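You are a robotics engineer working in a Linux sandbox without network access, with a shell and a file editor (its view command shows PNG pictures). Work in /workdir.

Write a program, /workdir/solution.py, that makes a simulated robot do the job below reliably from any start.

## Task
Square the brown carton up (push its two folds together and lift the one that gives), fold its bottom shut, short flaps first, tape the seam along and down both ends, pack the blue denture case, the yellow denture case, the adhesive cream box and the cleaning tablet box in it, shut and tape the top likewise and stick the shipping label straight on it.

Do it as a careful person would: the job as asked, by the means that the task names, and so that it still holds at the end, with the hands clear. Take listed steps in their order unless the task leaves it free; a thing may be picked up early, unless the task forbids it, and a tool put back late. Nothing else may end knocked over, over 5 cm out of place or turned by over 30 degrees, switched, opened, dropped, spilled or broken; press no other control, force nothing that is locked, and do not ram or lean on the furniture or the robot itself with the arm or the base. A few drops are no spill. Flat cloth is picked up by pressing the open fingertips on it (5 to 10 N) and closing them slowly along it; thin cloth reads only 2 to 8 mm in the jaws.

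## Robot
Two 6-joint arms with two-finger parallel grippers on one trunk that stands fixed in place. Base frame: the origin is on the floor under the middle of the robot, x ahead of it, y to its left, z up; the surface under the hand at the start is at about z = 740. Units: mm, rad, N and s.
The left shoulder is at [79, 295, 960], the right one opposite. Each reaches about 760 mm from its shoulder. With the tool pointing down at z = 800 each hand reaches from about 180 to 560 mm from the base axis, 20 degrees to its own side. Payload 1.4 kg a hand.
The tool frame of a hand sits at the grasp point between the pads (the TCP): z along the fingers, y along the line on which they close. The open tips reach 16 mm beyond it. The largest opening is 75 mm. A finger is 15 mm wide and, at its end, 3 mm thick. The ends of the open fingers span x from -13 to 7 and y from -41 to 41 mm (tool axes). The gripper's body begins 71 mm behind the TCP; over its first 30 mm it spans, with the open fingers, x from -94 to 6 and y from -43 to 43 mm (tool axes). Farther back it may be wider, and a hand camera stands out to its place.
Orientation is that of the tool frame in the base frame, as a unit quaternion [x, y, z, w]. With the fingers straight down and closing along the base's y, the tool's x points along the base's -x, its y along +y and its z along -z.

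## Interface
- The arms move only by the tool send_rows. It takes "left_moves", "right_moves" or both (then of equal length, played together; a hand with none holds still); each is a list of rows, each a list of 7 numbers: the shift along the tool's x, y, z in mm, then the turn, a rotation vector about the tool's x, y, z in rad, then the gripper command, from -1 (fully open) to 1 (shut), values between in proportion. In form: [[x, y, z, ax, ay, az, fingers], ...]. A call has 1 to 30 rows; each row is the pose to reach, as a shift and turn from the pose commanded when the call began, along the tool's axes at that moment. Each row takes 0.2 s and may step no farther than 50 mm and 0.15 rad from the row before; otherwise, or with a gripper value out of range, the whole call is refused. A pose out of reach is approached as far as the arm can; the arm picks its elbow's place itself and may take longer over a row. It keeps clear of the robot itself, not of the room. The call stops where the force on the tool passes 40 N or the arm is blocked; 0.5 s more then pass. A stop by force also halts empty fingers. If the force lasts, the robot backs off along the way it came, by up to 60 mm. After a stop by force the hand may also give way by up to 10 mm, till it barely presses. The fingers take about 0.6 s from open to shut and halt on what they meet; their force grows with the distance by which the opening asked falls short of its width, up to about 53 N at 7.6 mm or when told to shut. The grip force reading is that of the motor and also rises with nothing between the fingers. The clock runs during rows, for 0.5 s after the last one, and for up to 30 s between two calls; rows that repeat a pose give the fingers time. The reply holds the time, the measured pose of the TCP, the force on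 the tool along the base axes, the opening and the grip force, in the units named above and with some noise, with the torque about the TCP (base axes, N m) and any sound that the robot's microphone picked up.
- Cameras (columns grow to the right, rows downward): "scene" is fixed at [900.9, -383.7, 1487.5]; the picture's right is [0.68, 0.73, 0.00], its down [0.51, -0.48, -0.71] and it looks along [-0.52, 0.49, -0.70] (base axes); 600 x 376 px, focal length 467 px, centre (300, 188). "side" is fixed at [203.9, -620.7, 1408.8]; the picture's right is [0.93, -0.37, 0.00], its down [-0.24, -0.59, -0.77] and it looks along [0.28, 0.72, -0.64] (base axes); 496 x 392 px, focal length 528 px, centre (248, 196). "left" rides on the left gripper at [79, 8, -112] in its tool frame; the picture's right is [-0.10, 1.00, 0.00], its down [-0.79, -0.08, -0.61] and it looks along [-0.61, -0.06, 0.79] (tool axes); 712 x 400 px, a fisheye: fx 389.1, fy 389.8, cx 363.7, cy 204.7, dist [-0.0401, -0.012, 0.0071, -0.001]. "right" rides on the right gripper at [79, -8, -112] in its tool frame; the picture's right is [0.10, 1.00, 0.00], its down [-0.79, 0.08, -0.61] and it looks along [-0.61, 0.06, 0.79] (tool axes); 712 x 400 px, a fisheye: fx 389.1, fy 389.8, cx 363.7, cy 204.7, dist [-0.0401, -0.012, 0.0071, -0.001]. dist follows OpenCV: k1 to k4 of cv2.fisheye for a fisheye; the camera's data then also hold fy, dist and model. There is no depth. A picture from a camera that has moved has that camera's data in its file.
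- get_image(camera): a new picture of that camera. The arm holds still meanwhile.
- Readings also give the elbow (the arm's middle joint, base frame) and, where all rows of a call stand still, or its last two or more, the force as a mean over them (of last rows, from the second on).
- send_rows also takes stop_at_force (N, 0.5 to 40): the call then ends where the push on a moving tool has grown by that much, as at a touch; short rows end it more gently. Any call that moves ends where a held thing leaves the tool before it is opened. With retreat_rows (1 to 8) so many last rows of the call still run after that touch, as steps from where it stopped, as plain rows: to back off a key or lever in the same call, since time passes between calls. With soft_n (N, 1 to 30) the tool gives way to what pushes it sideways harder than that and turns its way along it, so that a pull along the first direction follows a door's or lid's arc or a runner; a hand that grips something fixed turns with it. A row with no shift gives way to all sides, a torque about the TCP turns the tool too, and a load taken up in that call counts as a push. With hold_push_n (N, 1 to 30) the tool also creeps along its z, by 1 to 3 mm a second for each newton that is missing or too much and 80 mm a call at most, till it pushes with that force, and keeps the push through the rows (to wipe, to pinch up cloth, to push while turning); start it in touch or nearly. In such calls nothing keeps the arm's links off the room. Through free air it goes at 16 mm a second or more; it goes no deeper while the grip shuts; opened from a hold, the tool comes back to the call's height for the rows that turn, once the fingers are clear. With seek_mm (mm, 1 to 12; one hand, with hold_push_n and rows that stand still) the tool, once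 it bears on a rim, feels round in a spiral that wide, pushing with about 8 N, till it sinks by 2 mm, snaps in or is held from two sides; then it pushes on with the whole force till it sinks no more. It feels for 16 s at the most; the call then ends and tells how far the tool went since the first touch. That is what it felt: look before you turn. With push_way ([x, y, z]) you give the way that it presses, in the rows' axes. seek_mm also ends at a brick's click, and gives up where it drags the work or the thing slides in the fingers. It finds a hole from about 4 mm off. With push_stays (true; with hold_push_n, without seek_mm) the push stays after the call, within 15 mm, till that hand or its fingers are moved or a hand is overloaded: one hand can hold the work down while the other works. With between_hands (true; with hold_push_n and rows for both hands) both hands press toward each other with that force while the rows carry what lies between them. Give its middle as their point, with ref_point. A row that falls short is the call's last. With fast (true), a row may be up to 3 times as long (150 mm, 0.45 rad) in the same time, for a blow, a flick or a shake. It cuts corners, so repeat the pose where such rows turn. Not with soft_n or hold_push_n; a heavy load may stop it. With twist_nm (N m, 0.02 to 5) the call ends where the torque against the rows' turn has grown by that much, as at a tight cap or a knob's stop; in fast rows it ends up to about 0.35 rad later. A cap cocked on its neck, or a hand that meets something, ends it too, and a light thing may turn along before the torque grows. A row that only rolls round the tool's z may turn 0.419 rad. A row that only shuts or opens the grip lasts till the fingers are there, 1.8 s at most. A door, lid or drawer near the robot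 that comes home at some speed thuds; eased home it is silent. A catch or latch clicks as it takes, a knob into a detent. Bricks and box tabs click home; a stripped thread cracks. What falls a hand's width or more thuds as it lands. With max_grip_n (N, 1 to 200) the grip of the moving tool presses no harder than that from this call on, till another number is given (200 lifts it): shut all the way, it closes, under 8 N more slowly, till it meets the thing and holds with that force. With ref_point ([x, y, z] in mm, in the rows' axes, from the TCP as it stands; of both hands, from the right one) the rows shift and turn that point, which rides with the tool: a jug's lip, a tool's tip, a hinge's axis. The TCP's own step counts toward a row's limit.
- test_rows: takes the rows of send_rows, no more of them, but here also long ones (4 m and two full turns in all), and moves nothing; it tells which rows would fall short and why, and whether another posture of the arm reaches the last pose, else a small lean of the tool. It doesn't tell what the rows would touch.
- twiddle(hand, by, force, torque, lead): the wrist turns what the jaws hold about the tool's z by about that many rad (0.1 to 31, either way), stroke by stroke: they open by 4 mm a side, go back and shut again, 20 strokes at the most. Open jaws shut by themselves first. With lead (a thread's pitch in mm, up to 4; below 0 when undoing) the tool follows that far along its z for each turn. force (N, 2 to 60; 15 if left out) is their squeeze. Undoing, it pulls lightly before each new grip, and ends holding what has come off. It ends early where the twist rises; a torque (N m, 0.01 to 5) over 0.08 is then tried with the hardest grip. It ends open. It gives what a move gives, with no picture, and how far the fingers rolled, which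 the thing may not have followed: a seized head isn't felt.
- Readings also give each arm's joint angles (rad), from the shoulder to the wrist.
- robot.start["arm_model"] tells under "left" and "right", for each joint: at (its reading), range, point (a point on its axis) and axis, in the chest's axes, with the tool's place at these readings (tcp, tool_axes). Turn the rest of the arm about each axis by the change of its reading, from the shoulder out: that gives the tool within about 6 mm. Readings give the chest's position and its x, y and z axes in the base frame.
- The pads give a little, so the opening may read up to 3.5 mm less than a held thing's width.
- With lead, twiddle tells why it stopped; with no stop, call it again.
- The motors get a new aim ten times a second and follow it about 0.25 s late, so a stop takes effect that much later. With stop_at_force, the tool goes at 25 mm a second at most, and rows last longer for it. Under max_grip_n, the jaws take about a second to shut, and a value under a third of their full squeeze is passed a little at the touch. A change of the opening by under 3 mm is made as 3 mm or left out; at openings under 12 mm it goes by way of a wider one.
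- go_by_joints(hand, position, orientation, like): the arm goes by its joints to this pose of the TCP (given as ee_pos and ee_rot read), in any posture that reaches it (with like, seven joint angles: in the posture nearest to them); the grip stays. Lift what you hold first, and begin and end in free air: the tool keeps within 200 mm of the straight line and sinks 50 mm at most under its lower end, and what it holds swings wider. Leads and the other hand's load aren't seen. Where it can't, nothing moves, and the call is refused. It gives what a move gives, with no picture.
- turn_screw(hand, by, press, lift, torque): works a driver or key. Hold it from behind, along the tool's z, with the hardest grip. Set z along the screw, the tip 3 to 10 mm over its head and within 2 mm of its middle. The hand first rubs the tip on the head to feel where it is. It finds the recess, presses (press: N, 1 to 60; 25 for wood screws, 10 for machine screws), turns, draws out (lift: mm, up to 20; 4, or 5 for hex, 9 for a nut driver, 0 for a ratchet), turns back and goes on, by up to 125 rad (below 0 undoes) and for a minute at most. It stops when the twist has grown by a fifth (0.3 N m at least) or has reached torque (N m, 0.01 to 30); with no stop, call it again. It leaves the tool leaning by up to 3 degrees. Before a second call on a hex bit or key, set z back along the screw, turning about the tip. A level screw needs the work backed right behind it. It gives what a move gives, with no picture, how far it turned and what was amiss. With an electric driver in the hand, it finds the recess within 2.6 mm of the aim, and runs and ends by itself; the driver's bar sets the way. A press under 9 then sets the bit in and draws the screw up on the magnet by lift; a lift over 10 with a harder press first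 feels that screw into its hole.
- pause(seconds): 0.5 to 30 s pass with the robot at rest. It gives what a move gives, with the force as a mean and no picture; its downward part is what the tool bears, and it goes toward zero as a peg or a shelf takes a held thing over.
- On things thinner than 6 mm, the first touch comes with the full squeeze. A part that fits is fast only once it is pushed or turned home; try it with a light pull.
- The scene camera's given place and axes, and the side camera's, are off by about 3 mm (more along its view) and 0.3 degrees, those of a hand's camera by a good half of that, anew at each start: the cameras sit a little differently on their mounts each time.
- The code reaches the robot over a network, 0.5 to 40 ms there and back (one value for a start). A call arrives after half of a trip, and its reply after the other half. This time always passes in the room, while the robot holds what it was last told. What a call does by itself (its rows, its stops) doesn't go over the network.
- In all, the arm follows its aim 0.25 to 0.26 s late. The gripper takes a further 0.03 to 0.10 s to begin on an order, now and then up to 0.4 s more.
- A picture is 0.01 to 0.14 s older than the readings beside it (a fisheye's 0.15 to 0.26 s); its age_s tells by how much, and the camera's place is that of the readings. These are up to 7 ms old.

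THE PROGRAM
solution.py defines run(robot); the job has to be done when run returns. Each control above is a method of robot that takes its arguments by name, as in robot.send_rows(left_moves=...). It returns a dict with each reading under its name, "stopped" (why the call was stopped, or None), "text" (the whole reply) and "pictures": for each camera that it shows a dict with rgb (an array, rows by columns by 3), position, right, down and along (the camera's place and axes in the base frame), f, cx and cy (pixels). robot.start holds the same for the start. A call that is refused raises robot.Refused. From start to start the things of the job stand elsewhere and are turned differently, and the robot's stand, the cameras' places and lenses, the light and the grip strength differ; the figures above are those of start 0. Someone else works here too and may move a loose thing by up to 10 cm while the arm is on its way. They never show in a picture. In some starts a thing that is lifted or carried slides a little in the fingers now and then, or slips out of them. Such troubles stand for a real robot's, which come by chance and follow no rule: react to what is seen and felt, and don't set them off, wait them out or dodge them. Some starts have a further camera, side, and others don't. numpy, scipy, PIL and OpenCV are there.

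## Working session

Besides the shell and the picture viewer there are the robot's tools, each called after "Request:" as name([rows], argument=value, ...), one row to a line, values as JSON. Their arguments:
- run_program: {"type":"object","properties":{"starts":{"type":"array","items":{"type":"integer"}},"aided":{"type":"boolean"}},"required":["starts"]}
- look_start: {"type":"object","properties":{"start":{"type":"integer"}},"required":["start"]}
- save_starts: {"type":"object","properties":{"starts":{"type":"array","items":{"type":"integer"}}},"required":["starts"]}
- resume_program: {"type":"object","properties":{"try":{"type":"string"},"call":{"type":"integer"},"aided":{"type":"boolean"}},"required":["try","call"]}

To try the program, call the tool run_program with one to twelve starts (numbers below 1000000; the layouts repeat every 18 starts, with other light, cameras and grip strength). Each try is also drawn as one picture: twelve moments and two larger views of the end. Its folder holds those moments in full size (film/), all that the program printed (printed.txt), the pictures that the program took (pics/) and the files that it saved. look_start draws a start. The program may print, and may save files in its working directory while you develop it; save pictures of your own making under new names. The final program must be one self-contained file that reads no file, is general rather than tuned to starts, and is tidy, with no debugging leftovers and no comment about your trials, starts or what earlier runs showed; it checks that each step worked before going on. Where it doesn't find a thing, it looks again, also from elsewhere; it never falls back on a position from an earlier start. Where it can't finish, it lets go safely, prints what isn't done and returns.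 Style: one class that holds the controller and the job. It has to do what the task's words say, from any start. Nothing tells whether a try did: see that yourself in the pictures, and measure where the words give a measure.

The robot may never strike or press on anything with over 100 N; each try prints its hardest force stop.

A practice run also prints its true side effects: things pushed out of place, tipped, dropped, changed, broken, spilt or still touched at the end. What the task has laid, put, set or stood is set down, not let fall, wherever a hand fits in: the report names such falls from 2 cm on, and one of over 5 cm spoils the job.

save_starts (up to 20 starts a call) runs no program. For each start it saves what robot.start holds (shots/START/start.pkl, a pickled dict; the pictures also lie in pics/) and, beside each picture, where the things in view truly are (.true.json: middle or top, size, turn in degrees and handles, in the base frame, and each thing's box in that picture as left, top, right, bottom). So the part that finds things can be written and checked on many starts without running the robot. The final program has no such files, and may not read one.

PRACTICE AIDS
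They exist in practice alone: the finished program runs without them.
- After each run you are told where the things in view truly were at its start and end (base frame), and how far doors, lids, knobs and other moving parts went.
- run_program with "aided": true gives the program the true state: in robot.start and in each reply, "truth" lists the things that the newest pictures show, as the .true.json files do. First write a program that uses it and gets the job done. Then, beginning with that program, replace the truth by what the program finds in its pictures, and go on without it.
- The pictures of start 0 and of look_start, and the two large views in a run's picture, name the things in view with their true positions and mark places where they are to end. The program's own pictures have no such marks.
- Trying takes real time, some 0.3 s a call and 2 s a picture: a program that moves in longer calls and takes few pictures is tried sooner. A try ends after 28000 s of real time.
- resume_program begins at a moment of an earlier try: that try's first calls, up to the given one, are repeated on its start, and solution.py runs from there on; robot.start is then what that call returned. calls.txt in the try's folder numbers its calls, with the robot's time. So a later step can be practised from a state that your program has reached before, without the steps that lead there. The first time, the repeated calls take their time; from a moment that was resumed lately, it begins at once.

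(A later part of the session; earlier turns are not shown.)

```bash
cd /workdir && cat f/10_see.py f/30_look.py f/35_find.py
```

```text
# Colours as ranges: the least and most hue, the least and most saturation, the least brightness, and their worth.
WHITE, STICKER = (-99, 399, -1, 0.16, 2.1, 1), (-99, 399, -1, 0.2, 1.5, 0)
COLOURS = {"carton": [(20, 46, 0.25, 0.5, 0.2, 1), (20, 60, 0.4, 2, 0.2, 0)], "gun": [(-15, 14, 0.42, 2, 0.3, 1)], "label": [WHITE],
           "blue denture case": [(195, 230, 0.36, 2, 0.3, 1), (198, 228, 0.15, 2, 1.5, 1), STICKER],
           "yellow denture case": [(34, 62, 0.52, 2, 0.5, 1), (30, 62, 0.8, 2, 0.4, 1), (44, 66, 0.22, 2, 2.2, 1), STICKER],
           "cleaning tablet box": [(236, 330, 0.11, 2, 0.2, 1)], "adhesive cream box": [WHITE, (110, 185, 0.12, 2, 1, 1)],
           "tape": [(15, 44, 0.55, 2, 0.7, 1), (10, 44, 0.1, 2, 1.9, 1)]}
CARD = vec(2.36, 2, 1.5)
FAINT, GLIMPSED, SEEN, WELL_SEEN = 0.4, 0.55, 0.7, 0.85
# A finger's and the palm's corners, as the hand's own camera sees them.
FINGER_RIM = np.array([(x, y, z) for x, z, thick in ((7, 16, 3), (-5, 16, 3), (7, -45, 26), (7, -62, 26), (-55, -42, 26), (-97, -56, 26)) for y in (-1, thick)])
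PALM_RIM = np.array([(x, y, z) for x in (-97, 6) for y in range(-45, 46, 10) for z in (-64, -88)])
LENS = vec(79, 0, -112)


def aimed(target, far, axes, off=25):
    """The tool's pose at which its camera has the target that far away, and that far off the fingers' line."""
    return tool_at(target, axes, LENS + times(far, vec(-sin(off), 0, cos(off))))


def camera_pose(picture):
    return vec(*picture["position"]), vec(*(picture[axis] for axis in ("right", "down", "along")))


def sharpened(rgb):
    """The picture with each pixel on the light or the dark side of an edge, not between."""
    rgb = np.float32(cv2.GaussianBlur(rgb, (0, 0), 0.8))
    light, dark = cv2.dilate(rgb, None), cv2.erode(rgb, None)
    return np.uint8(np.where((2 * rgb - light - dark).sum(-1, keepdims=True) > 0, light, dark))


def view_of(camera, picture):
    rgb = np.asarray(picture["rgb"])
    return dict(camera=camera, rgb=rgb, planes=cv2.split(sharpened(rgb)), clear=np.ones(rgb.shape[:2], np.uint8), pose=camera_pose(picture),
                focal=vec(picture["f"], picture.get("fy", picture["f"])), centre=vec(picture["cx"], picture["cy"]), bend=picture.get("dist"))


def to_pixels(view, points):
    local = (points - view["pose"][0]) @ view["pose"][1]
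    off = size(local[..., :2]) + 1e-9
    angle = np.minimum(np.arctan2(off, local[..., 2]), 1.5)
    out = np.tan(angle) if view["bend"] is None else angle * np.polyval([*view["bend"][::-1], 1], angle ** 2)
    return view["centre"] + view["focal"] * times(out / off, local[..., :2])


def to_rays(view, pixels):
    """The pixels' directions in the camera's axes."""
    flat = (pixels - view["centre"]) / view["focal"]
    out = size(flat) + 1e-9
    angle = np.arctan(out)
    for _ in range(0 if view["bend"] is None else 6):
        angle = out / np.polyval([*view["bend"][::-1], 1], angle ** 2)
    return np.concatenate([times(np.sin(angle) / out, flat), np.cos(angle)[..., None]], -1)


def sample(image, pixels):
    return ndimage.map_coordinates(image, [pixels[..., 1], pixels[..., 0]], np.float32, order=1)


def colour(view, pixels):
    return np.stack([sample(plane, pixels) for plane in view["planes"]], -1)


def cover_hull(view, points):
    hull = cv2.convexHull(to_pixels(view, points).astype(np.int32))
    cv2.polylines(cv2.fillConvexPoly(view["clear"], hull, 0), [hull], True, 0, 9)


def cover_spheres(view, centres, radii):
    radii = view["focal"][0] * 1.1 * np.minimum(radii / size(centres - view["pose"][0]), 1)
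    for centre, radius in zip(to_pixels(view, centres).astype(int).tolist(), radii):
        cv2.circle(view["clear"], centre, int(radius), 0, -1)


def likeness(rgb, name):
    """From -1 to 1, how much these colours, in shares of grey, are that thing's."""
    hue, saturation, brightness = np.moveaxis(cv2.cvtColor(np.float32(rgb).reshape(1, -1, 3), cv2.COLOR_RGB2HSV).reshape(rgb.shape), -1, 0)
    hue = (hue + 40) % 360 - 40
    return np.max([least((hue - first) / 4, (last - hue) / 4, (saturation - pale) / 0.04, (deep - saturation) / 0.04, (brightness / dark - 1) / 0.15, worth)
                   for first, last, pale, deep, dark, worth in COLOURS[name]], 0).clip(-1)


def entry(eye, rays, box):
    """At which share of each ray the box begins."""
    start, half = (np.float32(v)[..., None] for v in (apply(back(box[1]), eye - box[0]), box[2]))
    pace = 1 / (np.float32(back(box[1])) @ np.float32(rays.T) + 1e-9)
    middle, depth = -start * pace, half * abs(pace)
    near, far = np.moveaxis(middle - depth, -2, 0), np.moveaxis(middle + depth, -2, 0)
    first, last = np.maximum(np.maximum(*near[:2]), near[2]), np.minimum(np.minimum(*far[:2]), far[2])
    return np.where((first < last) & (first > 0), first, np.inf)


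def meeting(eye, rays, boxes):
    return least(*(entry(eye, rays, box) for box in boxes)) < np.inf


def matches(views):
    """Rows of two views' numbers and a ray of each toward what seems the same spot."""
    sift, seen, found = cv2.SIFT_create(1000, contrastThreshold=0.02), [], []
    for i, view in enumerate(views):
        keys, marks = sift.detectAndCompute(cv2.cvtColor(view["rgb"], cv2.COLOR_RGB2GRAY), cv2.erode(view["clear"], np.ones((7, 7))))
        if len(keys) > 9:
            marks, rays = np.sqrt(marks / marks.sum(1, keepdims=True)), to_rays(view, np.array([key.pt for key in keys]) - 0.25)
            for j, other_marks, other_rays in seen:
                unlike = 1 - marks @ other_marks.T
                best, two = unlike.argmin(1), np.partition(unlike, 1, 1)[:, :2]
                sure = (unlike.argmin(0)[best] == np.arange(len(marks))) & (two[:, 0] < 0.64 * two[:, 1])
                found.append(np.c_[np.full((len(rays), 2), (i, j)), rays, other_rays[best]][sure][::sure.sum() // 60 + 1])
            seen.append((i, marks, rays))
    return np.vstack(found)


def crossing(eyes, axes, pairs):
    """By how many pixels the paired rays miss each other, and whether they meet at a likely place."""
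    i, j = pairs[:, :2].T.astype(int)
    one, other, base = np.einsum("nij,nj->ni", axes[i], pairs[:, 2:5]), np.einsum("nij,nj->ni", axes[j], pairs[:, 5:]), eyes[j] - eyes[i]
    normal = np.cross(one, other)
    square = (normal ** 2).sum(1) + 1e-9
    far = np.array([(np.cross(base, ray) * normal).sum(1) / square for ray in (other, one)])
    return 390 * (normal * base).sum(1) / np.sqrt(square) / (np.hypot(*far) + 1e-9), (far > 80).all(0) & (far < 1200).all(0) & (square > 0.01)

    # Seeing

    def lens(self, hand, q, error):
        return within(true_pose(hand, q, error), (self.mount[hand][0] + error[11:14], spin(error[14:]) @ self.mount[hand][1]))

    def view(self, camera):
        """The camera's latest picture at its true pose, with the arms marked as hiding what is behind them."""
        view = view_of(camera, self.now["pictures"][camera])
        if camera in HANDS:
            view["angles"] = solve(camera, within(view["pose"], inverse(self.mount[camera])))[0] + self.link_angles(camera) - self.angles(camera)
            view["pose"] = self.lens(camera, view["angles"], self.error[camera])
            finger = FINGER_RIM + (0, self.now[camera + "_opening"] / 2, 0)
            for rim in finger, finger * (1, -1, 1), PALM_RIM:
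                cover_hull(view, self.point(camera, rim))
            view["clear nearby"] = view["clear"].copy()
        else:
            view["pose"] = shifted(view["pose"], self.offset[camera])
        for hand in HANDS:
            centres, radii, _ = self.spheres(hand, self.pose(hand), self.now[hand + "_opening"])
            own = 2 * len(FINGER) + len(PALM)
            shown = slice(own, own + len(self.carried[hand])) if hand == camera else slice(None)
            cover_spheres(view, centres[0, shown], radii[shown] + 7)
        self.keep(view)  #DEV
        return view

    def look(self, *cameras):
        self.call("pause", seconds=0.5)
        TRUTH.clear()  #DEV
        views = []
        for camera in cameras or (*HANDS, *self.offset):
            self.call("get_image", camera=camera)
            views.append(self.view(camera))
        return views

    def balance(self, views):
        """Finds each camera's grey from how it shows the flat carton."""
        points = within(self.bench, (vec(*np.mgrid[-170:130:8, -220:220:8], 10).reshape(-1, 3), EYE))[0]
        for camera in {view["camera"] for view in views}:
            rgb = np.vstack([colour(view, to_pixels(view, points)) for view in views if view["camera"] == camera] + [np.tile(70 * CARD, (9, 1))])
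            red, green, blue = rgb.T
            self.grey[camera] = np.median(rgb[(red > blue + 30) & (red > 1.25 * blue) & (red < 2.1 * blue) & (red < 1.35 * green)], 0) / CARD

    def hiding(self, name):
        """The boxes that may hide the thing, with what is in and on the carton."""
        return self.room(name) + [grown(within(within(self.at["carton"], pose), HULLS[other][-1]), 4) for other, pose in self.load.items()]

    def sight(self, view, points, hiding):
        """The colours at those points, and whether they are in plain view."""
        pixels, rays, grey = to_pixels(view, points), points - view["pose"][0], self.grey[view["camera"]]
        plain = np.all([sample(view["clear"], pixels) > 0.99] + [entry(view["pose"][0], rays, box) > 1 for box in hiding], 0)
        return np.minimum(colour(view, pixels) / grey, 250 / grey.max()), plain

    def find(self, name, model, views):
        """The place and turn at which the thing's colour best fills its outline and no more, as seen from above."""
        boxes, room = model(0, 0, np.arange(0, 360, 10)), self.hiding(name)
        top = max(np.max(box[0][..., 2] + apply(abs(box[1]), box[2])[..., 2]) for box in boxes)
        grid = within(self.bench, (vec(*np.mgrid[-270:401:5, -470:471:5], top - TABLE - 3), EYE))[0]
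        votes, count = -0.3, 0.6
        for view in views:
            rgb, plain = self.sight(view, grid.reshape(-1, 3), room)
            votes, count = votes + plain * likeness(rgb, name), count + plain
        chart, near = np.float32(votes / count).reshape(grid.shape[:2]), vec(*np.mgrid[-210:211:5, -210:211:5], 0)
        outlines = np.float32(meeting(1e5 * EZ, near.reshape(-1, 3) - 1e5 * EZ, boxes)).reshape(-1, *near.shape[:2])
        rings = [cv2.dilate(outline, None, iterations=3) - outline for outline in outlines]
        filled = np.array([cv2.filter2D(chart, -1, outline / outline.sum() - 0.6 * ring / ring.sum()) for outline, ring in zip(outlines, rings)])
        k, i, j = np.argwhere(filled == filled[:, 20:-20, 20:-20].max())[0]
        return *grid[i, j, :2], wrap(10 * k + heading(self.bench[1][:, 0]))

    def fit(self, name, model, guess, spans, views, hiding=None):
        """The model's parameters at which its boxes best cover the thing's colour, and how well they do."""
        guess, spans, chance = vec(*guess), vec(*spans), np.random.default_rng(0)
        best, hiding = guess, self.hiding(name) if hiding is None else hiding

        def samples(reach, blur=4, count=2400):
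            boxes = model(*(best + reach * spans * chance.uniform(-1, 1, (count // len(model(*best)), len(best)))).T)
            shares = chance.uniform(-2, 2, (len(boxes), count // len(boxes), 3)).clip(-1, 1)
            points = np.vstack([box[0] + apply(box[1], share * box[2]) for box, share in zip(boxes, shares)])
            points += chance.normal(0, blur, points.shape)
            for view in views:
                rgb, plain = self.sight(view, points, hiding)
                if plain.sum() > 9:
                    eye, worth = view["pose"][0], 1 if view["camera"] in HANDS else 0.5
                    yield eye, points[plain] - eye, worth * likeness(rgb[plain], name)

        for reach in 1, 1, 0.5, 0.25, 0.12, 0.06:
            seen = list(samples(reach))
            for step in reach * np.diag(spans)[spans > 0]:
                tried = best + np.linspace(-1, 1, 9)[:, None] * step
                boxes = model(*tried.T)
                best = tried[np.argmax(sum(meeting(eye, rays, boxes) @ like for eye, rays, like in seen) - 8 * size((tried - guess) / (spans + 1e-9)) ** 2)]
        boxes = [shifted(box, 2 * CORNERS) for box in model(*best)]
        seen = [(meeting(eye, rays, boxes).mean(0), like) for eye, rays, like in samples(0, 9)]
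        inside, outside = (sum(like[hit == side].sum() for hit, like in seen) / (30 + sum(abs(like[hit == side]).sum() for hit, like in seen)) for side in (1, 0))
        return best, (inside - outside) / 2

    def find_bench(self, views, near, span):
        """Finds the bench by its edges, and with it what stands round it."""
        def score(x, y, yaw):
            total = 0
            for view, (rim, across) in itertools.product(views, BENCH_RIMS):
                pixels = [to_pixels(view, within(level(x, y, yaw), (rim + side * width * across, EYE))[0]) for side in (-1, 1)]
                step = np.subtract(*(np.log(colour(view, side) + 10) for side in pixels))
                plain = least(*(sample(view["clear"], side) for side in pixels))
                total = total + size(times(plain, np.clip(5 * step - 4 * step.mean(-1, keepdims=True), -0.3, 0.3)).mean(-2))
            return total

        for width, reach in (20, span), (7, (20, 20, 4)):
            near = search(score, *zip(np.subtract(near, reach), np.add(near, reach)))[0]
        self.bench = level(*near)
        self.things.update({name: [within(self.bench, box)] for name, box in FURNITURE.items()})
        self.balance(views)
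        return near

    def watch(self, hand, target, *avoid, far=400):
        """Brings a free hand to its own side, clear of those spheres, with its camera on the target."""
        room, others = self.room(), [self.standing(OTHER[hand]), *map(all_of, avoid)]

        def score(away, *lean):
            pose = aimed(target, away, leaning(*lean))
            off = size(within(pose, (LENS, EYE))[0] - target - far * vec(-0.35, 0.5 * SIDE[hand], 0.8))
            return (least(self.gaps(self.spheres(hand, pose, 75), room, others), 45) - off / 8 - abs(lean[2]) / 10)[:, 0]

        (away, *lean), best = search(score, (far - 60, far + 200), (-30, 70), (-60, 60), (-120, 120), crowd=48)
        say("watch", hand, vec(away, *lean), best) if best < 15 else 0  #DEV
        self.travel(hand, aimed(target, away, leaning(*lean)), 75)

    def survey(self, hand):
        """Pictures of the table from postures that differ as much as they can."""
        u, v, far, *lean = np.random.default_rng(0).uniform((-40, -200, 270, -50, -70, -180), (160, 240, 420, 80, 70, 180), (5000, 6)).T
        poses = aimed(within(self.bench, (vec(u, v, 0), EYE))[0], far, leaning(*lean), 28)
        free = np.flatnonzero(self.gaps(self.spheres(hand, poses), self.room(), [self.standing(OTHER[hand])]) > 35)
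        q, chosen, views = motor_angles(hand, poses, self.error[hand])[0], [free[0]], []
        while len(chosen) < 14:
            chosen.append(free[size((q[free, None] - q[chosen]) * (2, 2, 2, 1.5, 1.5, 1)).min(1).argmax()])
        while chosen:
            nearest = chosen.pop(abs(q[chosen] - self.angles(hand)).max(1).argmin())
            self.travel(hand, row(poses, nearest), 0)
            views += self.look(hand)
        return views

    def calibrate(self, views):
        """Finds the arms' errors, and the wrist's play in each view, at which the rays to the same spots meet best."""
        pairs, q = matches(views), np.reshape([view["angles"] for view in views], (2, -1, 6))

        def lenses(shares):
            poses = []
            for hand, angles, share in zip(HANDS, q.copy(), shares.reshape(2, -1)):
                self.error[hand] = arm_error(hand, self.home[hand], share[:len(USUAL_ERROR)])
                angles[:, 3:] += 0.12 * share[len(USUAL_ERROR):].reshape(-1, 3)
                poses.append(self.lens(hand, angles, self.error[hand]))
            return joined(*poses)

        steps = np.eye(2 * len(USUAL_ERROR) + 3 * len(views))
        shares = np.zeros(len(steps))
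        for blur in 25, 12, 6, 3, 1.5, 0.8, 0.8:
            miss, likely = crossing(*lenses(shares), pairs)
            weight = likely / (blur + miss ** 2 / blur)
            slopes = np.array([crossing(*lenses(shares + step / 1000), pairs)[0] - miss for step in steps]) * 1000 * weight
            shares -= np.linalg.solve(slopes @ slopes.T + steps, slopes @ (miss * weight) + shares)
        for view, *pose in zip(views, *lenses(shares)):
            view["pose"] = pose
        say("pairs", len(pairs), (likely & (abs(miss) < 1.5)).sum(), "%.2f" % np.median(abs(miss[likely & (abs(miss) < 3)])))  #DEV

    def get_bearings(self):
        """Looks the table over, learns from the pictures how the arms are off, and finds everything."""
        views = [self.view(camera) for camera in (*HANDS, "scene")]
        self.balance(views)
        x, y, yaw = self.find("carton", flat_panels, views)
        flat = self.fit("carton", flat_panels, (x, y, wrap(yaw, 180)), (25, 25, 8), views)[0]
        bench = self.find_bench(views, flat + (24, 14, -5), (35, 40, 20))
        self.things["clutter"], views = [within(self.bench, (vec(100, 0, 0), EYE, vec(260, 420, 80)))], []
        for hand in HANDS:
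            self.watch(OTHER[hand], self.on_top(0, -230 * SIDE[hand]))
            views += self.survey(hand)
        self.calibrate(views)
        self.goal = {hand: self.pose(hand) for hand in HANDS}
        self.watch("right", self.on_top(0, -230))
        del self.things["clutter"]
        fixed = self.look(*self.offset)
        self.balance(views + fixed)
        flat = self.fit("carton", flat_panels, flat, (35, 35, 8), views)[0]
        for view in fixed:
            seen, quality = self.fit("carton", flat_panels, flat, (20, 20, 0), [view])
            self.offset[view["camera"]] = (flat - seen) * (quality > SEEN and size(flat - seen) < 25)
            say("offset", view["camera"], flat - seen, "%.2f" % quality)  #DEV
        self.find_bench(views[::2], bench, (35, 40, 12))
        TRUTH.update(EVER)  #DEV
        for name in ("label", "gun", *GOODS):
            self.spot(name, views)
        self.put_carton(lying(level(*flat), 2))
        self.judge("carton", 1)  #DEV

    def on_top(self, u, v):
        return self.bench[0] + self.bench[1] @ vec(u, v, 0)

    def on_bench(self, spheres):
        """How far the spheres stay behind the table's near edge."""
        return ((spheres[0] - self.bench[0]) @ self.bench[1][:, 0]).min((-1, -2)) - BENCH_EDGE

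    def best_fit(self, name, model, guesses, spans, views):
        """The first good fit near one of the guesses or, failing that, wherever the thing shows best."""
        anywhere = ((*self.find(name, lambda *place: model(*place, *guess[3:]), views), *guess[3:]) for guess in guesses)
        fits = []
        for guess in itertools.chain(guesses, anywhere):
            fits.append(self.fit(name, model, guess, spans, views))
            if fits[-1][1] > WELL_SEEN and len(fits) >= len(guesses):
                break
        return max(fits, key=lambda found: found[1])

    def spot(self, name, views):
        """Notes where a loose thing lies; tells whether it is seen."""
        def pose(x, y, yaw):
            return level(x, y, yaw, TABLE + SHAPES[name][1])

        known = placing(self.at.get(name, self.bench))
        (x, y, yaw), quality = self.best_fit(name, lambda *place: shape(name, pose(*place)), [known], (15, 15, 60 if name in GOODS else 20), views)
        if quality > GLIMPSED or name not in self.at:
            self.put(name, pose(x, y, known[2] + wrap(yaw - known[2], 360 if name == "gun" else 180)))
        self.judge(name, quality)  #DEV
        return quality > GLIMPSED

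    def spot_carton(self, views):
        """Notes how the carton stands or lies, as expected or as it may, with its shear and its upper flaps; tells whether it is seen."""
        states = [(self.at["carton"], self.shear), *self.maybe]
        stances = np.array([pose[1] for pose, _ in states])
        ends = vec(*(49 + 70 * cos(flaps.min()) for flaps in (self.lower, self.upper))).clip(51)

        def pose(x, y, yaw, state, shear):
            axes = stances[np.int32(state)]
            half = vec(98.5, 3.5 + 70 * cos(shear), ends[np.int32(axes[..., 2, 2] < 0)])
            return vec(x, y, TABLE + (abs(axes[..., 2, :]) * half).sum(-1)), turn(EZ, wrap(yaw, 180)) @ axes

        def model(*state):
            return panels(pose(*state[:5]), state[4], state[5:], self.lower)

        guesses = [(*place[:2], 0, state, shear, *self.upper) for state, ((place, _), shear) in enumerate(states)]
        found, quality = self.best_fit("carton", model, guesses, (25, 25, 12, 0, 20, *[25 * (stances[0, 2, 2] > 0.9)] * 4), views)
        if quality > SEEN:
            self.shear, self.maybe = found[4] if found[4] > -82 else -88, []
            self.put_carton(pose(*found[:4], self.shear), found[5:])
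        self.judge("carton", quality)  #DEV
        return quality > SEEN

    def seek(self, name):
        """Looks for the thing with the free hands, where it is expected and then over the whole table."""
        free = [hand for hand in HANDS if not self.push[hand][0].any() and not self.held[hand]]
        for target, far in (self.at[name][0], 400), *((self.on_top(60, v), 500) for v in (0, -200, 200)):
            for hand in sorted(free, key=lambda hand: SIDE[hand] * (self.goal[hand][0] - target)[1]):
                self.watch(hand, target, far=far)
            views = self.look()
            if self.spot_carton(views) if name == "carton" else self.spot(name, views):
                return views
        raise RuntimeError(f"the {name} isn't found")

    def approach(self, name, plan):
        """Brings a hand to the start of a plan for a loose thing, anew if that has moved. Gives the plan with its path set by a last look."""
        for _ in range(5):
            before, (hand, opening, path, *rest) = self.at[name], plan()
            self.make_way(hand, path)
            self.travel(hand, row(path, 0), opening)
            if not self.spot(name, self.look(hand)):
                self.seek(name)
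            if apart(before, self.at[name]) < 16:
                if apart(self.goal[hand], row(path, 0)) > 5:
                    self.travel(hand, row(path, 0), opening)
                return hand, within(self.at[name], within(inverse(before), path)), *rest
        raise RuntimeError(f"the {name} doesn't stay in its place")

    def insist(self, attempt, done, trouble, tries=3):
        """Makes the attempt and looks at the carton, until it is done."""
        while not done():
            if not tries:
                raise RuntimeError(trouble)
            self.stage(trouble)  #DEV
            attempt()
            self.seek("carton")
            tries -= 1

    def check_grip(self, *hands):
        if min(self.now[hand + "_opening"] for hand in hands) < 1.2:
            raise RuntimeError("a flap isn't in the jaws")
```

```bash
cd /workdir && cat f/40_square.py f/55_turn.py f/85_job.py
```

```text
    # Squaring

    def plan_squaring(self, flat):
        """Where the fingertips take the two folds, how the hands lean, to where the carton is slid while flat, and how far when half open."""
        room, first = self.room("carton"), 90 + self.shear
        usual = np.clip((flat[0] - self.on_top(0, -114)) @ flat[1][:, 1], 70 * (first == 2), 110)

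        def score(along, ahead, yaw, slide, *leans):
            place, gaps = within(flat, level(ahead, 10, yaw, 0)), []
            for hand, lean in zip(HANDS, (leans[:2], leans[2:])):
                path = joined(at_fold(flat, hand, along, lean, first, out=12), at_fold(place, hand, along, lean, vec(first, 60, 138), slide * vec(0, 1, 1)))
                gaps.append(self.gaps(self.spheres(hand, path, FOLD_JAWS[hand]), room, table=TABLE - 30).min(-1))
            tube = outline(within(place, (vec(0, 70 - slide * vec(0, 1), 74), EYE)), vec(118, 97, 74))
            return least(*gaps, 12) + least(clearance(tube, TRUNK[:1]), 8) + least(clearance(outline(shifted(place, 20 * EZ), vec(118, 165, 0), 9), room), 0) / 2 \
                - (abs(vec(along, ahead, yaw, slide, *leans) - (0, 0, 0, usual, 10, -30, 20, 20)) @ (0.12, 0.25, 0.5, 0.15, 0.2, 0.6, 0.2, 0.6))[:, 0]

        (along, ahead, yaw, slide, *leans), best = search(score, (-38, 38), (0, 60), (-20, 20), (0, 120), (3, 35), (-34, -22), (3, 40), (14, 24), rounds=14)
        say("squaring", vec(along, ahead, yaw, slide, *leans), best)  #DEV
        return along, within(flat, level(ahead, 10, yaw, 0)), slide, dict(zip(HANDS, (leans[:2], leans[2:])))

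    def square(self, higher):
        """Pushes the folds together, lifts the right one, and takes it well past square, as the card springs back."""
        def lie():
            return *self.at["carton"][0][:2], heading(-self.at["carton"][1][:, 2]), 90 + self.shear

        for _ in range(3):
            flat = flat_under(*lie())
            along, place, slide, leans = self.plan_squaring(flat)
            self.travel_both({hand: at_fold(flat, hand, along, leans[hand], lie()[3], out=25, up=50) for hand in HANDS}, 0)
            views = self.look()
            if self.spot_carton(views) and apart(flat, flat_under(*lie())) < 20:
                break
        # The left fingertips stand a little off their fold, and the right ones slide the carton up to them.
        flats = {hand: within(flat_under(*self.fit("carton", flat_panels, lie(), (12, 12, 0, 0), [view])[0]), (10 * EY, EYE)) for hand, view in zip(HANDS, views)}
        first, raised = 90 + self.shear, {}
        say("own", *((flats[hand][0] - flat[0])[:2] for hand in HANDS))  #DEV

        def hands(*state, up=0, only=HANDS, **out):
            return {hand: at_fold(flats[hand], hand, along, leans[hand], *state, up=up + raised.get(hand, 0), **out) for hand in only}

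        def squeeze(angle, force):
            self.press("left", place[1] @ vec(0, -0.95 * force, -1), FOLD_SPOT["left"])
            self.press("right", place[1] @ vec(0, force, -force * np.tan(rad(angle / 3))), FOLD_SPOT["right"])
            sent = self.move(10, **hands(angle))
            gap = size(np.subtract(*(self.point(hand, FOLD_SPOT[hand]) for hand in HANDS)))
            self.show("%d %d N gap %.1f" % (angle, force, gap), "lr", place)  #DEV
            return gap if sent else 0

        touching = {hand: tool_at(within(flats[hand], (vec(along, 180 * SIDE[hand] - 10, 0), EYE))[0], pose[1], vec(7, 3 * SIDE[hand], 16))
                    for hand, pose in hands(only=HANDS[:1 + (first == 2)]).items()}
        self.follow(25, **{hand: shifted(pose, times(vec(25, 18), EZ)) for hand, pose in touching.items()})
        self.move(4, **touching)
        for hand in touching:
            self.press(hand, -4 * EZ)
        self.move(**touching)
        raised.update({hand: np.clip(self.pose(hand)[0][2] - pose[0][2], -6, 6) + higher[hand] for hand, pose in touching.items()})
        say("raised", *raised.values(), *(self.pose(hand)[0] - touching[hand][0] for hand in touching))  #DEV
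        raised.setdefault("right", -5)
        self.relax("right")
        self.move(right=joined(shifted(self.goal["right"], 20 * EZ), hands(first, out=35, up=12)["right"]))
        self.opening["right"] = FOLD_JAWS["right"]
        self.follow(6, **hands(first, out=vec(22, 13, -3), only=["right"]))
        squeeze(first, min(8, 1 / sin(first)))
        flats.update(left=place, right=place)
        opened = first + 5
        if first < 20:
            width = squeeze(first, 10)
            for opened, force in (14, 10), (18, 15), (21, 17), (24, 20), (27, 23), (28, 26), (28, 29):
                if squeeze(opened, force) < width - 0.5 - force / 4:
                    break
                self.correct("right")
        self.rub["right"] = np.zeros(3)
        for angle, force in (25, 15), (32, 11.5), (40, 8.5), (50, 6), (60, 3.5):
            if angle > opened + 5 and not 255 < squeeze(angle, force) < 335 - angle / 2.5:
                self.relax(*HANDS)
                self.move(**hands(angle, out=vec(10, 30), up=vec(10, 50)))
                self.maybe = [(lying(place, rest), rest - 90) for rest in (20, 60)]
                return
        self.relax("left")
        raised["left"] += 10
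        raised["right"] -= 5 * (first == 2)
        self.press("right", 2 * place[1][:, 1], FOLD_SPOT["right"])
        self.follow(20, **hands(max(first, 60), vec(0, 0, slide), out=vec(4, 0, 0)))
        self.show("slid", "lr", place)  #DEV
        self.follow(25, **hands(vec(75, 90, 100), slide))
        self.show("upright", "lr", place)  #DEV
        self.press("right", place[1] @ vec(0, 2, -6), FOLD_SPOT["right"])
        self.settle("right", rounds=1)
        self.move(**hands(100, slide, out=vec(20, 70), up=vec(50, 200), only=["left"]))
        self.press("right", place[1] @ vec(0, 2, -4), FOLD_SPOT["right"])
        self.move(10, **hands(vec(110, 120, 130, 138), slide, up=3, only=["right"]))
        self.call("pause", seconds=12)
        self.show("over", "r", place)  #DEV
        self.relax("right")
        self.move(10, **hands(vec(135, 120, 105, 90, 85), slide, up=vec(10, 10, 10, 10, 60), only=["right"]))
        place = within(place, (-slide * EY, EYE))
        self.shear, self.maybe = 0, [(lying(place, rest), rest - 90) for rest in (10, 50)]
        self.put_carton(lying(place, 90))

    def square_up(self):
        heights = itertools.cycle(({"left": 0, "right": 0}, {"left": 0, "right": -2}, {"left": 1.5, "right": 1.5}))
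        self.insist(lambda: self.square(next(heights)), lambda: self.shear > -9, "the carton doesn't come square", 5)

    def plan_hoisting(self):
        """The hand, and its path, that takes the lying carton by its uppermost bottom flap and stands it on its other end."""
        carton, room, plans = self.at["carton"], self.room("carton"), []
        tilt, drawn, lift = np.array([(0, 0, 0), (15, 0, 0), (30, 0.1, 6), (44, 0.55, 15), (57, 1, 15), (68, 1, 6), (79, 1, 3), (90, 1, 1)]).T
        edge = vec(0, -73.5, -118)

        def paths(side, bend, slant, along, last, ahead):
            pivot = within(carton, (edge + times(drawn * (191.5 - ahead), EZ), EYE))[0] + times(lift, EZ)
            tube = tool_at(pivot, carton[1] @ turn(EX, -tilt), edge)
            grips = flap_grip(tube, 90, tilt - np.clip(tilt + 0.65 * bend - 4, bend, last), slant, along, 48, side)
            entering = flap_grip(carton, 90, self.upper[1], slant, along, 45)[0], grips[1][..., :1, :, :]
            return tube, joined(withdrawn(entering, vec(60, 0)), grips, withdrawn(row(grips, [-1]), 70))

        for hand, side in itertools.product(HANDS, (-1, 1)):
            def score(bend, slant, along, last, ahead):
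                tube, path = paths(side, bend, slant, along, last, ahead)
                entering, sides = self.spheres(hand, row(path, [0, 1]), 75), [flap(carton, facing, 0) for facing in (0, 180)]
                return least(self.gaps(self.spheres(hand, path, 20), room).min(-1), clearance(entering, room + sides) + 8, 30,
                             clearance(outline(row(tube, slice(2, None)), vec(97, 72, 118)), room) + 18, self.on_bench(outline(row(tube, [-1]), vec(97, 72, 118), 2)) + 15) \
                    - (bend / 3 + abs(slant) / 10 + abs(along) / 6 + abs(last - 86 - 0.65 * bend) / 4 + abs(ahead) / 15)[:, 0]

            way, best = search(score, (15, 52), (-55, 55), (-40, 40), (85, 115), (-40, 60), crowd=48)
            plans.append((best, hand, *paths(side, *way)))
            say("hoist", hand, side, way, best) if best > -20 else 0  #DEV
        return max(plans, key=lambda plan: plan[0])[1:]

    def hoist(self):
        self.square_up()
        hand, tube, path = self.plan_hoisting()
        self.make_way(hand, path, outline(tube, vec(97, 72, 118)))
        self.travel(hand, row(path, 0), 75)
        self.follow(20, **{hand: row(path, 1)})
        self.show("in", hand[0])  #DEV
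        self.opening[hand] = 0
        self.move(6, **{hand: row(path, [2, 2, 2])})
        self.check_grip(hand)
        for k in range(3, 10):
            self.show("hoist", hand[0])  #DEV
            self.move(12, **{hand: row(path, k)})
            self.correct(hand)
        self.show("hoist", hand[0])  #DEV
        self.relax(hand)
        self.jaws(hand, 36)
        self.move(**{hand: row(path, -1)})
        self.maybe = [(self.at["carton"], self.shear)]
        self.put_carton(within(row(tube, -1), (np.zeros(3), turn(EZ, 180))), np.zeros(4))

    def stand_up(self):
        self.insist(self.hoist, lambda: self.at["carton"][1][2, 2] > 0.9, "the carton doesn't stand on its end")

    # Turning over

    def plan_tumbling(self):
        """The carton's way through a quarter turn forward, and that of the fingertips on its long walls."""
        (place, axes), room, share = self.at["carton"], self.room("carton"), np.linspace(0, 1, 7)
        bulk, first, spot = (vec(0, 0, -33.5), EYE, vec(98, 73, 84.5)), wrap(heading(axes[:, 1]) - 90, 180), vec(-38, 0, -5 * axes[2, 2])

        def carrying(x, y, yaw):
            across = turn(EZ, first + share * (yaw - first))
            turned = across @ turn(EY, 90 * share) @ turn(EZ, -first) @ axes
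            high = TABLE + abs(turned[..., 2, :]) @ bulk[2] - turned[..., 2, :] @ bulk[0] + 8 * (share % 1 > 0)
            return vec(place[0] + share * (x - place[0]), place[1] + share * (y - place[1]), high), turned, across

        def pinching(hand, path, cone, aim, off=0):
            point = within((path[0], path[2] @ turn(EY, 90 * share)), (spot + SIDE[hand] * (73.5 + off) * EY, EYE))[0]
            return tool_at(point, path[2] @ turn(EY, aim + 75 * share) @ turn(EX, SIDE[hand] * (90 - cone)))

        def score(x, y, yaw, *ways):
            path = carrying(x, y, yaw)
            arms = [self.spheres(hand, joined(row(pinching(hand, path, *way, 25), [0]), pinching(hand, path, *way))) for hand, way in zip(HANDS, (ways[:2], ways[2:]))]
            rim, foot = (outline(row(within(path[:2], bulk)[:2], k), bulk[2]) for k in ([2, 4, 6], [6]))
            if len(x) == 1: say("   ", *(self.gaps(arm, room).min() for arm in arms), sphere_gap(*arms).min(), clearance(rim, room)[0], self.on_bench(foot)[0])  #DEV
            return least(self.gaps(arms[0], room, arms[1:]), self.gaps(arms[1], room), 30).min(-1) + least(clearance(rim, room), self.on_bench(foot) + 20, 15) \
                - ((ways[0] + ways[2]) / 10 + np.hypot(x - 380, y - 50) / 12 + abs(yaw - first) / 5)[:, 0]

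        way, best = search(score, (310, 500), (-80, 240), (-20, 45), *[(43, 60), (85, 200)] * 2, crowd=64, rounds=14)
        say("pinch", first, way, best); best < 15 and score(*way[:, None, None])  #DEV
        path = carrying(*way[:3])
        return path, lambda off: {hand: pinching(hand, path, *lean, off) for hand, lean in zip(HANDS, (way[3:5], way[5:]))}

    def tumble(self):
        """Pinches the carton behind its middle, so that its own weight helps to turn it."""
        path, pinching = self.plan_tumbling()

        def hands(k, off=0):
            return {hand: row(way, k) for hand, way in pinching(off).items()}

        self.travel_both(hands(0, 28), 0)
        self.follow(15, **hands(0, 12))
        self.settle(*HANDS, rounds=1)
        self.move(4, **hands(0))
        for k in range(7):
            for hand in HANDS:
                self.press(hand, -9 * SIDE[hand] * path[2][k, :, 1])
            self.follow(20, **hands(k))
            self.show("gap %d" % size(self.point("left") - self.point("right")), "lr", (path[0][k], path[2][k]))  #DEV
            if size(self.point("left") - self.point("right")) < 130:
                break
        self.relax(*HANDS)
        self.move(**hands([k] * 3))
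        self.move(6, **hands(k, 28))
        self.maybe = [(self.at["carton"], self.shear)]
        self.put_carton(row(path[:2], -1))

    def turn_over(self):
        self.insist(self.tumble, lambda: self.at["carton"][1][2, 2] < -0.9, "the carton doesn't turn over", 6)
        self.lower, self.shear = np.full(4, 90.0), -self.shear
        self.put_carton(within(self.at["carton"], (np.zeros(3), turn(EY, 180))), np.zeros(4))

    # The job

    def let_go(self):
        """Puts back what the hands carry, and draws them off what they touch."""
        self.relax(*HANDS)
        for hand in sorted(HANDS, key=lambda hand: not self.held[hand]):
            with contextlib.suppress(RuntimeError, self.robot.Refused):
                if self.held[hand] and self.grips(hand):
                    self.lay(hand, self.at[self.held[hand]])
                self.hold(hand, None)
                self.jaws(hand, max(self.opening[hand], 25), max_grip_n=200)
                if clearance(self.standing(hand), self.room()) < 20:
                    self.move(**{hand: shifted(withdrawn(self.goal[hand], vec(30, 70)), times(vec(4, 25), EZ))})

    def achieve(self, step):
        """Does a step of the job, after a trouble anew from what is seen; gives the first trouble if it can't be done."""
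        troubles = []
        while len(troubles) < 4:
            try:
                if troubles and "carton" in self.at:
                    self.spot("gun", self.seek("carton"))
                return step()
            except Exception as trouble:
                if type(trouble) is not RuntimeError: import traceback; say("CRASH", traceback.format_exc())  #DEV
                self.stage("TROUBLE " + str(trouble)); self.peek()  #DEV
                troubles.append(trouble)
                self.let_go()
        return troubles[0]

    def work(self):
        steps = {"finding the things": self.get_bearings, "squaring the carton": self.square_up, "laying the tape gun ready": self.ready_gun,
                 "standing the carton on end": self.stand_up,
                 "nothing": lambda: None,  #DEV
                 "shutting and taping its bottom": self.close_end, "turning it over": self.turn_over, "packing it": self.pack,
                 "shutting and taping its top": self.close_end, "sticking the label on": self.stick_label}
        steps = dict(list(steps.items())[FIRST:LAST])  #DEV
        for k, step in enumerate(steps.values()):
            if trouble := self.achieve(step):
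                print(f"Not done, as {trouble}:", ", ".join(list(steps)[k:]))
                self.stage("FAILED " + str(trouble))  #DEV
                break
        if LAST < 11: return self.stage("END")  #DEV
        if self.gun_home and (trouble := self.achieve(self.return_gun)):
            print(f"Not done, as {trouble}: putting the tape gun back")
        self.stage("END")  #DEV
```

```bash
cd /workdir && cat f/50_close.py
```

```text
    # Folding

    def carton_room(self, x, y, yaw):
        """How much room the standing carton has on its way to that place."""
        *pose, half = body(self.at["carton"], 118)
        way, room = between(pose, level(x, y, yaw, pose[0][2]), vec(0.3, 0.65, 1)), self.room("carton")
        corners = np.hstack([outline(box[:2], box[2], 2)[0] for box in room]), 0
        return least(clearance(outline(way, half, 9), room), clearance(corners, [(*way, half)]), self.on_bench(outline(row(way, [-1]), half, 2)) + 30)

    def set_carton(self, target):
        """One hand takes the standing carton by a long flap and sets it there."""
        share, lift, out = np.array([(0, 0, 110), (0, 0, 52), (0, 4, 52), (0.33, 4, 52), (0.67, 4, 52), (1, 4, 52), (1, 0, 52), (1, 0, 115)]).T
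        way, room, plans = shifted(between(self.at["carton"], target, share), times(lift, EZ)), self.room("carton"), []
        for hand, facing, side in itertools.product(HANDS, FACINGS[1::2], (-1, 1)):
            def gripping(slant, along):
                return flap_grip(way, facing, self.upper[facing // 90], slant, along, out, side)

            def score(slant, along):
                spheres = self.spheres(hand, gripping(slant, along), 45)
                return least(self.gaps(spheres, room).min(-1), clearance(spheres, map(flap, [way] * 2, FACINGS[::2], self.upper[::2])) + 10, 25) \
                    - (abs(slant) / 8 + abs(along) / 4)[:, 0]

            grip, best = search(score, (-60, 60), (-50, 50), crowd=24, rounds=4)
            plans.append((best, hand, gripping(*grip)))
        best, hand, path = max(plans, key=lambda plan: plan[0])
        say("set", placing(target), hand, best)  #DEV
        self.make_way(hand, path, outline(way, vec(97, 72, 118)))
        self.travel(hand, row(path, 0), 45)
        self.follow(20, **{hand: row(path, 1)})
        self.jaws(hand, 0)
        self.check_grip(hand)
        self.show("gripped", hand[0])  #DEV
        self.move(10, **{hand: row(path, slice(2, 7))})
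        self.settle(hand)
        self.show("set", hand[0])  #DEV
        self.jaws(hand, 30)
        self.move(**{hand: row(path, -1)})
        self.put_carton(target)

    def bring_carton(self, target):
        self.insist(lambda: self.set_carton(target), lambda: apart(self.at["carton"], target) < 25, "the carton doesn't get to its place")

    def spread_long_flaps(self):
        """Bends both long flaps outward, so that they are out of the short ones' way."""
        carton, first = self.at["carton"], dict(zip(HANDS, self.upper[1::2]))
        room = self.room("carton") + self.things["carton"][1::2]

        def gripping(hand, slant, along, side):
            return flap_grip(carton, 90 * SIDE[hand], vec(first[hand], first[hand], -42, SPREAD, SPREAD), slant, along, vec(105, 52, 52, 52, 110), side)

        def arm(hand, *way):
            spheres = self.spheres(hand, gripping(hand, *way), 36)
            return spheres, least(self.gaps(spheres, room), 20).min(-1) - np.abs(vec(*way)).sum((-1, -2)) / 40

        ways = self.plan_pair(arm, (-50, 50), (-50, 50), (-1, 1))

        def hands(k):
            return {hand: row(gripping(hand, *way), k) for hand, way in ways.items()}

        self.travel_both(hands(0), 45)
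        self.settle(*HANDS, rounds=1)
        self.move(8, **hands(1))
        self.opening.update(left=0, right=0)
        self.move(**hands([1] * 4))
        self.check_grip(*HANDS)
        self.move(**hands(2))
        self.show("spread", "lr", carton)  #DEV
        self.relax(*HANDS)
        self.move(**hands(3))
        self.opening.update(left=30, right=30)
        self.move(**hands([3, 3, 3, 3, 4]))
        self.put_carton(carton, (self.upper[0], SPREAD, self.upper[2], SPREAD))

    def open_wide(self):
        self.insist(self.spread_long_flaps, lambda: self.upper[1::2].max() < -6, "the long flaps don't stay out")

    def fold_short_flaps(self):
        """A hand to each flap, so that their pushes cancel. They go well past level, as the card springs back."""
        self.bring_carton(self.taping_place())
        self.open_wide()
        carton, room, facing = self.at["carton"], self.room("carton") + self.things["carton"][2::2], {"left": 0, "right": 180}
        folding, out = np.r_[-20, -32, np.linspace(-20, 121, 13)], np.r_[92, 62, np.linspace(53, 47, 13)]

        def pushing(hand, x, y, roll, dx, dy):
            share = np.linspace(0, 1, 15)
            return tool_at(on_flap(carton, facing[hand], folding, 0, out), leaning(x + share * dx + (out - 60).clip(0) / 3, y + share * dy, roll))

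        def arm(hand, *way):
            spheres = self.spheres(hand, pushing(hand, *way))
            gaps = least(self.gaps(spheres, room), self.slant_gaps(spheres, *(flap(carton, end, folding.clip(-5)) for end in (0, 180))), 18)
            return spheres, gaps.min(-1) - (np.hypot(*way[:2]) / 5 + np.hypot(*way[3:]) / 30)[:, 0]

        ways = self.plan_pair(arm, (-40, 60), (-60, 60), (-180, 180), (-30, 30), (-30, 30))

        def hands(k):
            return {hand: row(pushing(hand, *way), k) for hand, way in ways.items()}

        self.travel_both(hands(0), 0)
        self.follow(25, **hands([0, 1]))
        for k, angle in enumerate(folding[2:], 2):
            for hand in HANDS:
                self.press(hand, -np.clip(angle / 3, 0, 4.5) * flap(carton, facing[hand], angle)[1][:, 0])
            if not self.follow(20, **hands(k)):
                break
        self.call("pause", seconds=8)
        self.show("short %d" % folding[k], "lr", carton)  #DEV
        self.relax(*HANDS)
        self.move(20, **hands([*range(k, min(k, 5), -1), 0]))
        self.put_carton(carton, np.where((1, 0, 1, 0), 0.6 * max(angle, 0), self.upper))

    def fold_long_flaps(self, target):
        """The right hand sets the carton to the target by its right flap and rolls that over the short flaps, which the left keeps down.
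        Then the left hand folds the other flap."""
        carton, room, (_, last, _, spread) = self.at["carton"], self.room("carton"), self.upper
        rolled, folding = np.linspace(spread, 60, 4), np.linspace(last - 20, 97, 12)
        yielding = np.interp(folding, (-5, 15, 35), (60, 52, 43))

        def spanning(sideways, lean, across):
            return within(target, tool_at(vec(0, across, np.full(4, 42)), turn(EX, sideways) @ turn(EY, lean) @ frame(-EZ, EX)))

        def pushing(along, x, y, roll, dx, dy):
            share = np.linspace(0, 1, 12)
            return tool_at(on_flap(target, 90, folding, along, 54), leaning(x + share * dx, y + share * dy, roll))

        def first(slant, where, *span):
            free = joined(flap_grip(carton, -90, spread, slant, where, vec(100, 52)), flap_grip(target, -90, 44, slant, where, vec(52, 115)))
            right, left = self.spheres("right", flap_grip(target, -90, rolled, slant, where), 4), self.spheres("left", spanning(*span), 75)
            return least(self.gaps(self.spheres("right", free, 45), room).min(-1), self.gaps(right, room, [left]).min(-1), 20,
                         box_gap(right, body(target)).min((-1, -2)) + 12, self.gaps(left, room).min(-1),
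                         self.gaps(left, [flap(target, 90, last), flap(target, -90, rolled)]).min(-1) + 5) \
                - (abs(where / 20) + abs(span[1] / 3) + abs(span[2] / 20))[:, 0]

        def second(*way):
            left, right = self.spheres("left", pushing(*way)), self.spheres("right", rolling(yielding), 4)
            gaps = least(self.gaps(left, room, [right]), self.slant_gaps(left, flap(target, 90, folding.clip(last - 5))), 18)
            return gaps.min(-1) - (abs(way[0]) / 10 + np.hypot(*way[1:3]) / 6 + np.hypot(*way[4:]) / 30)[:, 0]

        def rolling(angle, out=52, place=target):
            return flap_grip(place, -90, angle, slant, where, out)

        (slant, where, *span), best = search(first, (20, 75), (-75, -20), (-45, 10), (-4, 4), (0, 40))
        say("long", vec(slant, where, *span), best)  #DEV
        way, best = search(second, (-70, 0), (-40, 60), (-60, 60), (-180, 180), (-30, 30), (-30, 30))
        say("second", way, best)  #DEV
        holding, path = row(spanning(*span), 0), pushing(*way)
        self.make_way("right", joined(rolling(spread, 100, carton), rolling(spread)))
        self.travel("right", rolling(spread, 100, carton), 45)
        self.follow(20, right=rolling(spread, 52, carton))
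        self.jaws("right", 0)
        self.check_grip("right")
        self.show("gripped", "r", carton)  #DEV
        self.move(10, right=joined(shifted(self.goal["right"], 3 * EZ), shifted(rolling(spread), 3 * EZ), rolling(spread)))
        self.settle("right")
        self.show("set", "r", target)  #DEV
        self.put_carton(target)
        if spread < 15:
            self.travel("left", withdrawn(holding, 125), 75)
            self.follow(25, left=withdrawn(holding, 25))
            self.follow(10, left=holding)
            self.settle("left", rounds=1)
            self.show("shorts", "l", target)  #DEV
            self.follow(16, left=holding, right=rolling(rolled[1:]))
            self.show("roll", "lr", target)  #DEV
            self.relax("left")
            self.move(left=withdrawn(holding, 125))
        self.put_carton(target, (80, last, 80, 60))
        self.travel("left", shifted(row(path, 0), 20 * target[1][:, 1]), 0)
        self.settle("left", rounds=1)
        self.show("outside", "lr", target)  #DEV
        for k, angle in enumerate(folding):
            force = np.clip((angle - last) / 2, 0, 6) * flap(target, 90, angle)[1][:, 0]
            self.press("left", -force)
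            self.press("right", force * (1, 1, 0))
            self.move(20, left=row(path, k), right=rolling(yielding[k]))
            self.correct("left")
            self.show("push %d" % angle, "lr", target)  #DEV
        self.relax("right")
        self.jaws("right", 25)
        self.move(right=rolling(vec(40, 25), 115))
        self.show("both", "lr", target)  #DEV
        self.relax("left")
        self.move(left=joined(row(path, [10, 8, 6]), shifted(row(path, 6), 70 * EZ)))
        self.put_carton(target, (80, 52, 80, 32))

    def hold_shut(self):
        """The right hand comes down on the rims of both long flaps."""
        carton = self.at["carton"]
        path = across_seam(carton, 15, vec(11, -4, -32, -20, 0), vec(100, 72, 60, 34, 0), vec(60, 60, 56, 44, 38))
        self.make_way("right", path)
        self.travel("right", row(path, 0), 14)
        for k in range(1, 5):
            self.follow(12, right=row(path, k))
            self.show("down", "r", carton)  #DEV
        self.relax("right")
        self.press("right", -11 * EZ, HEEL)
        self.settle("right")
        self.put_carton(carton, np.full(4, 90))
        self.show("hold", "r", carton)  #DEV

    def lift_off(self):
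        """The right hand leaves the seam, straight up from where it is."""
        self.relax("right")
        self.move(right=shifted(self.pose("right"), apply(self.at["carton"][1], vec(0, vec(0, 0, 0, -93), vec(4, 4, 28, 55)))))

    def fold_flaps(self):
        if self.upper[3] < 15:
            self.insist(self.fold_short_flaps, lambda: self.upper[::2].min() > 50, "the short flaps don't stay folded")
        self.stage("long flaps")  #DEV
        self.station = self.taping_place()
        self.fold_long_flaps(self.station)

    def shut_end(self):
        """Folds the flaps in, the short ones first, and has the right hand hold them all down."""
        def folded():
            return self.upper.min() > 70 or self.upper[1::2].min() > 15 and apart(self.at["carton"], self.station) < 45

        self.insist(self.fold_flaps, folded, "the long flaps don't stay folded")
        self.stage("hold")  #DEV
        self.hold_shut()
        self.seek("carton")
        if self.upper.min() < 70:
            raise RuntimeError("the long flaps don't shut")
```

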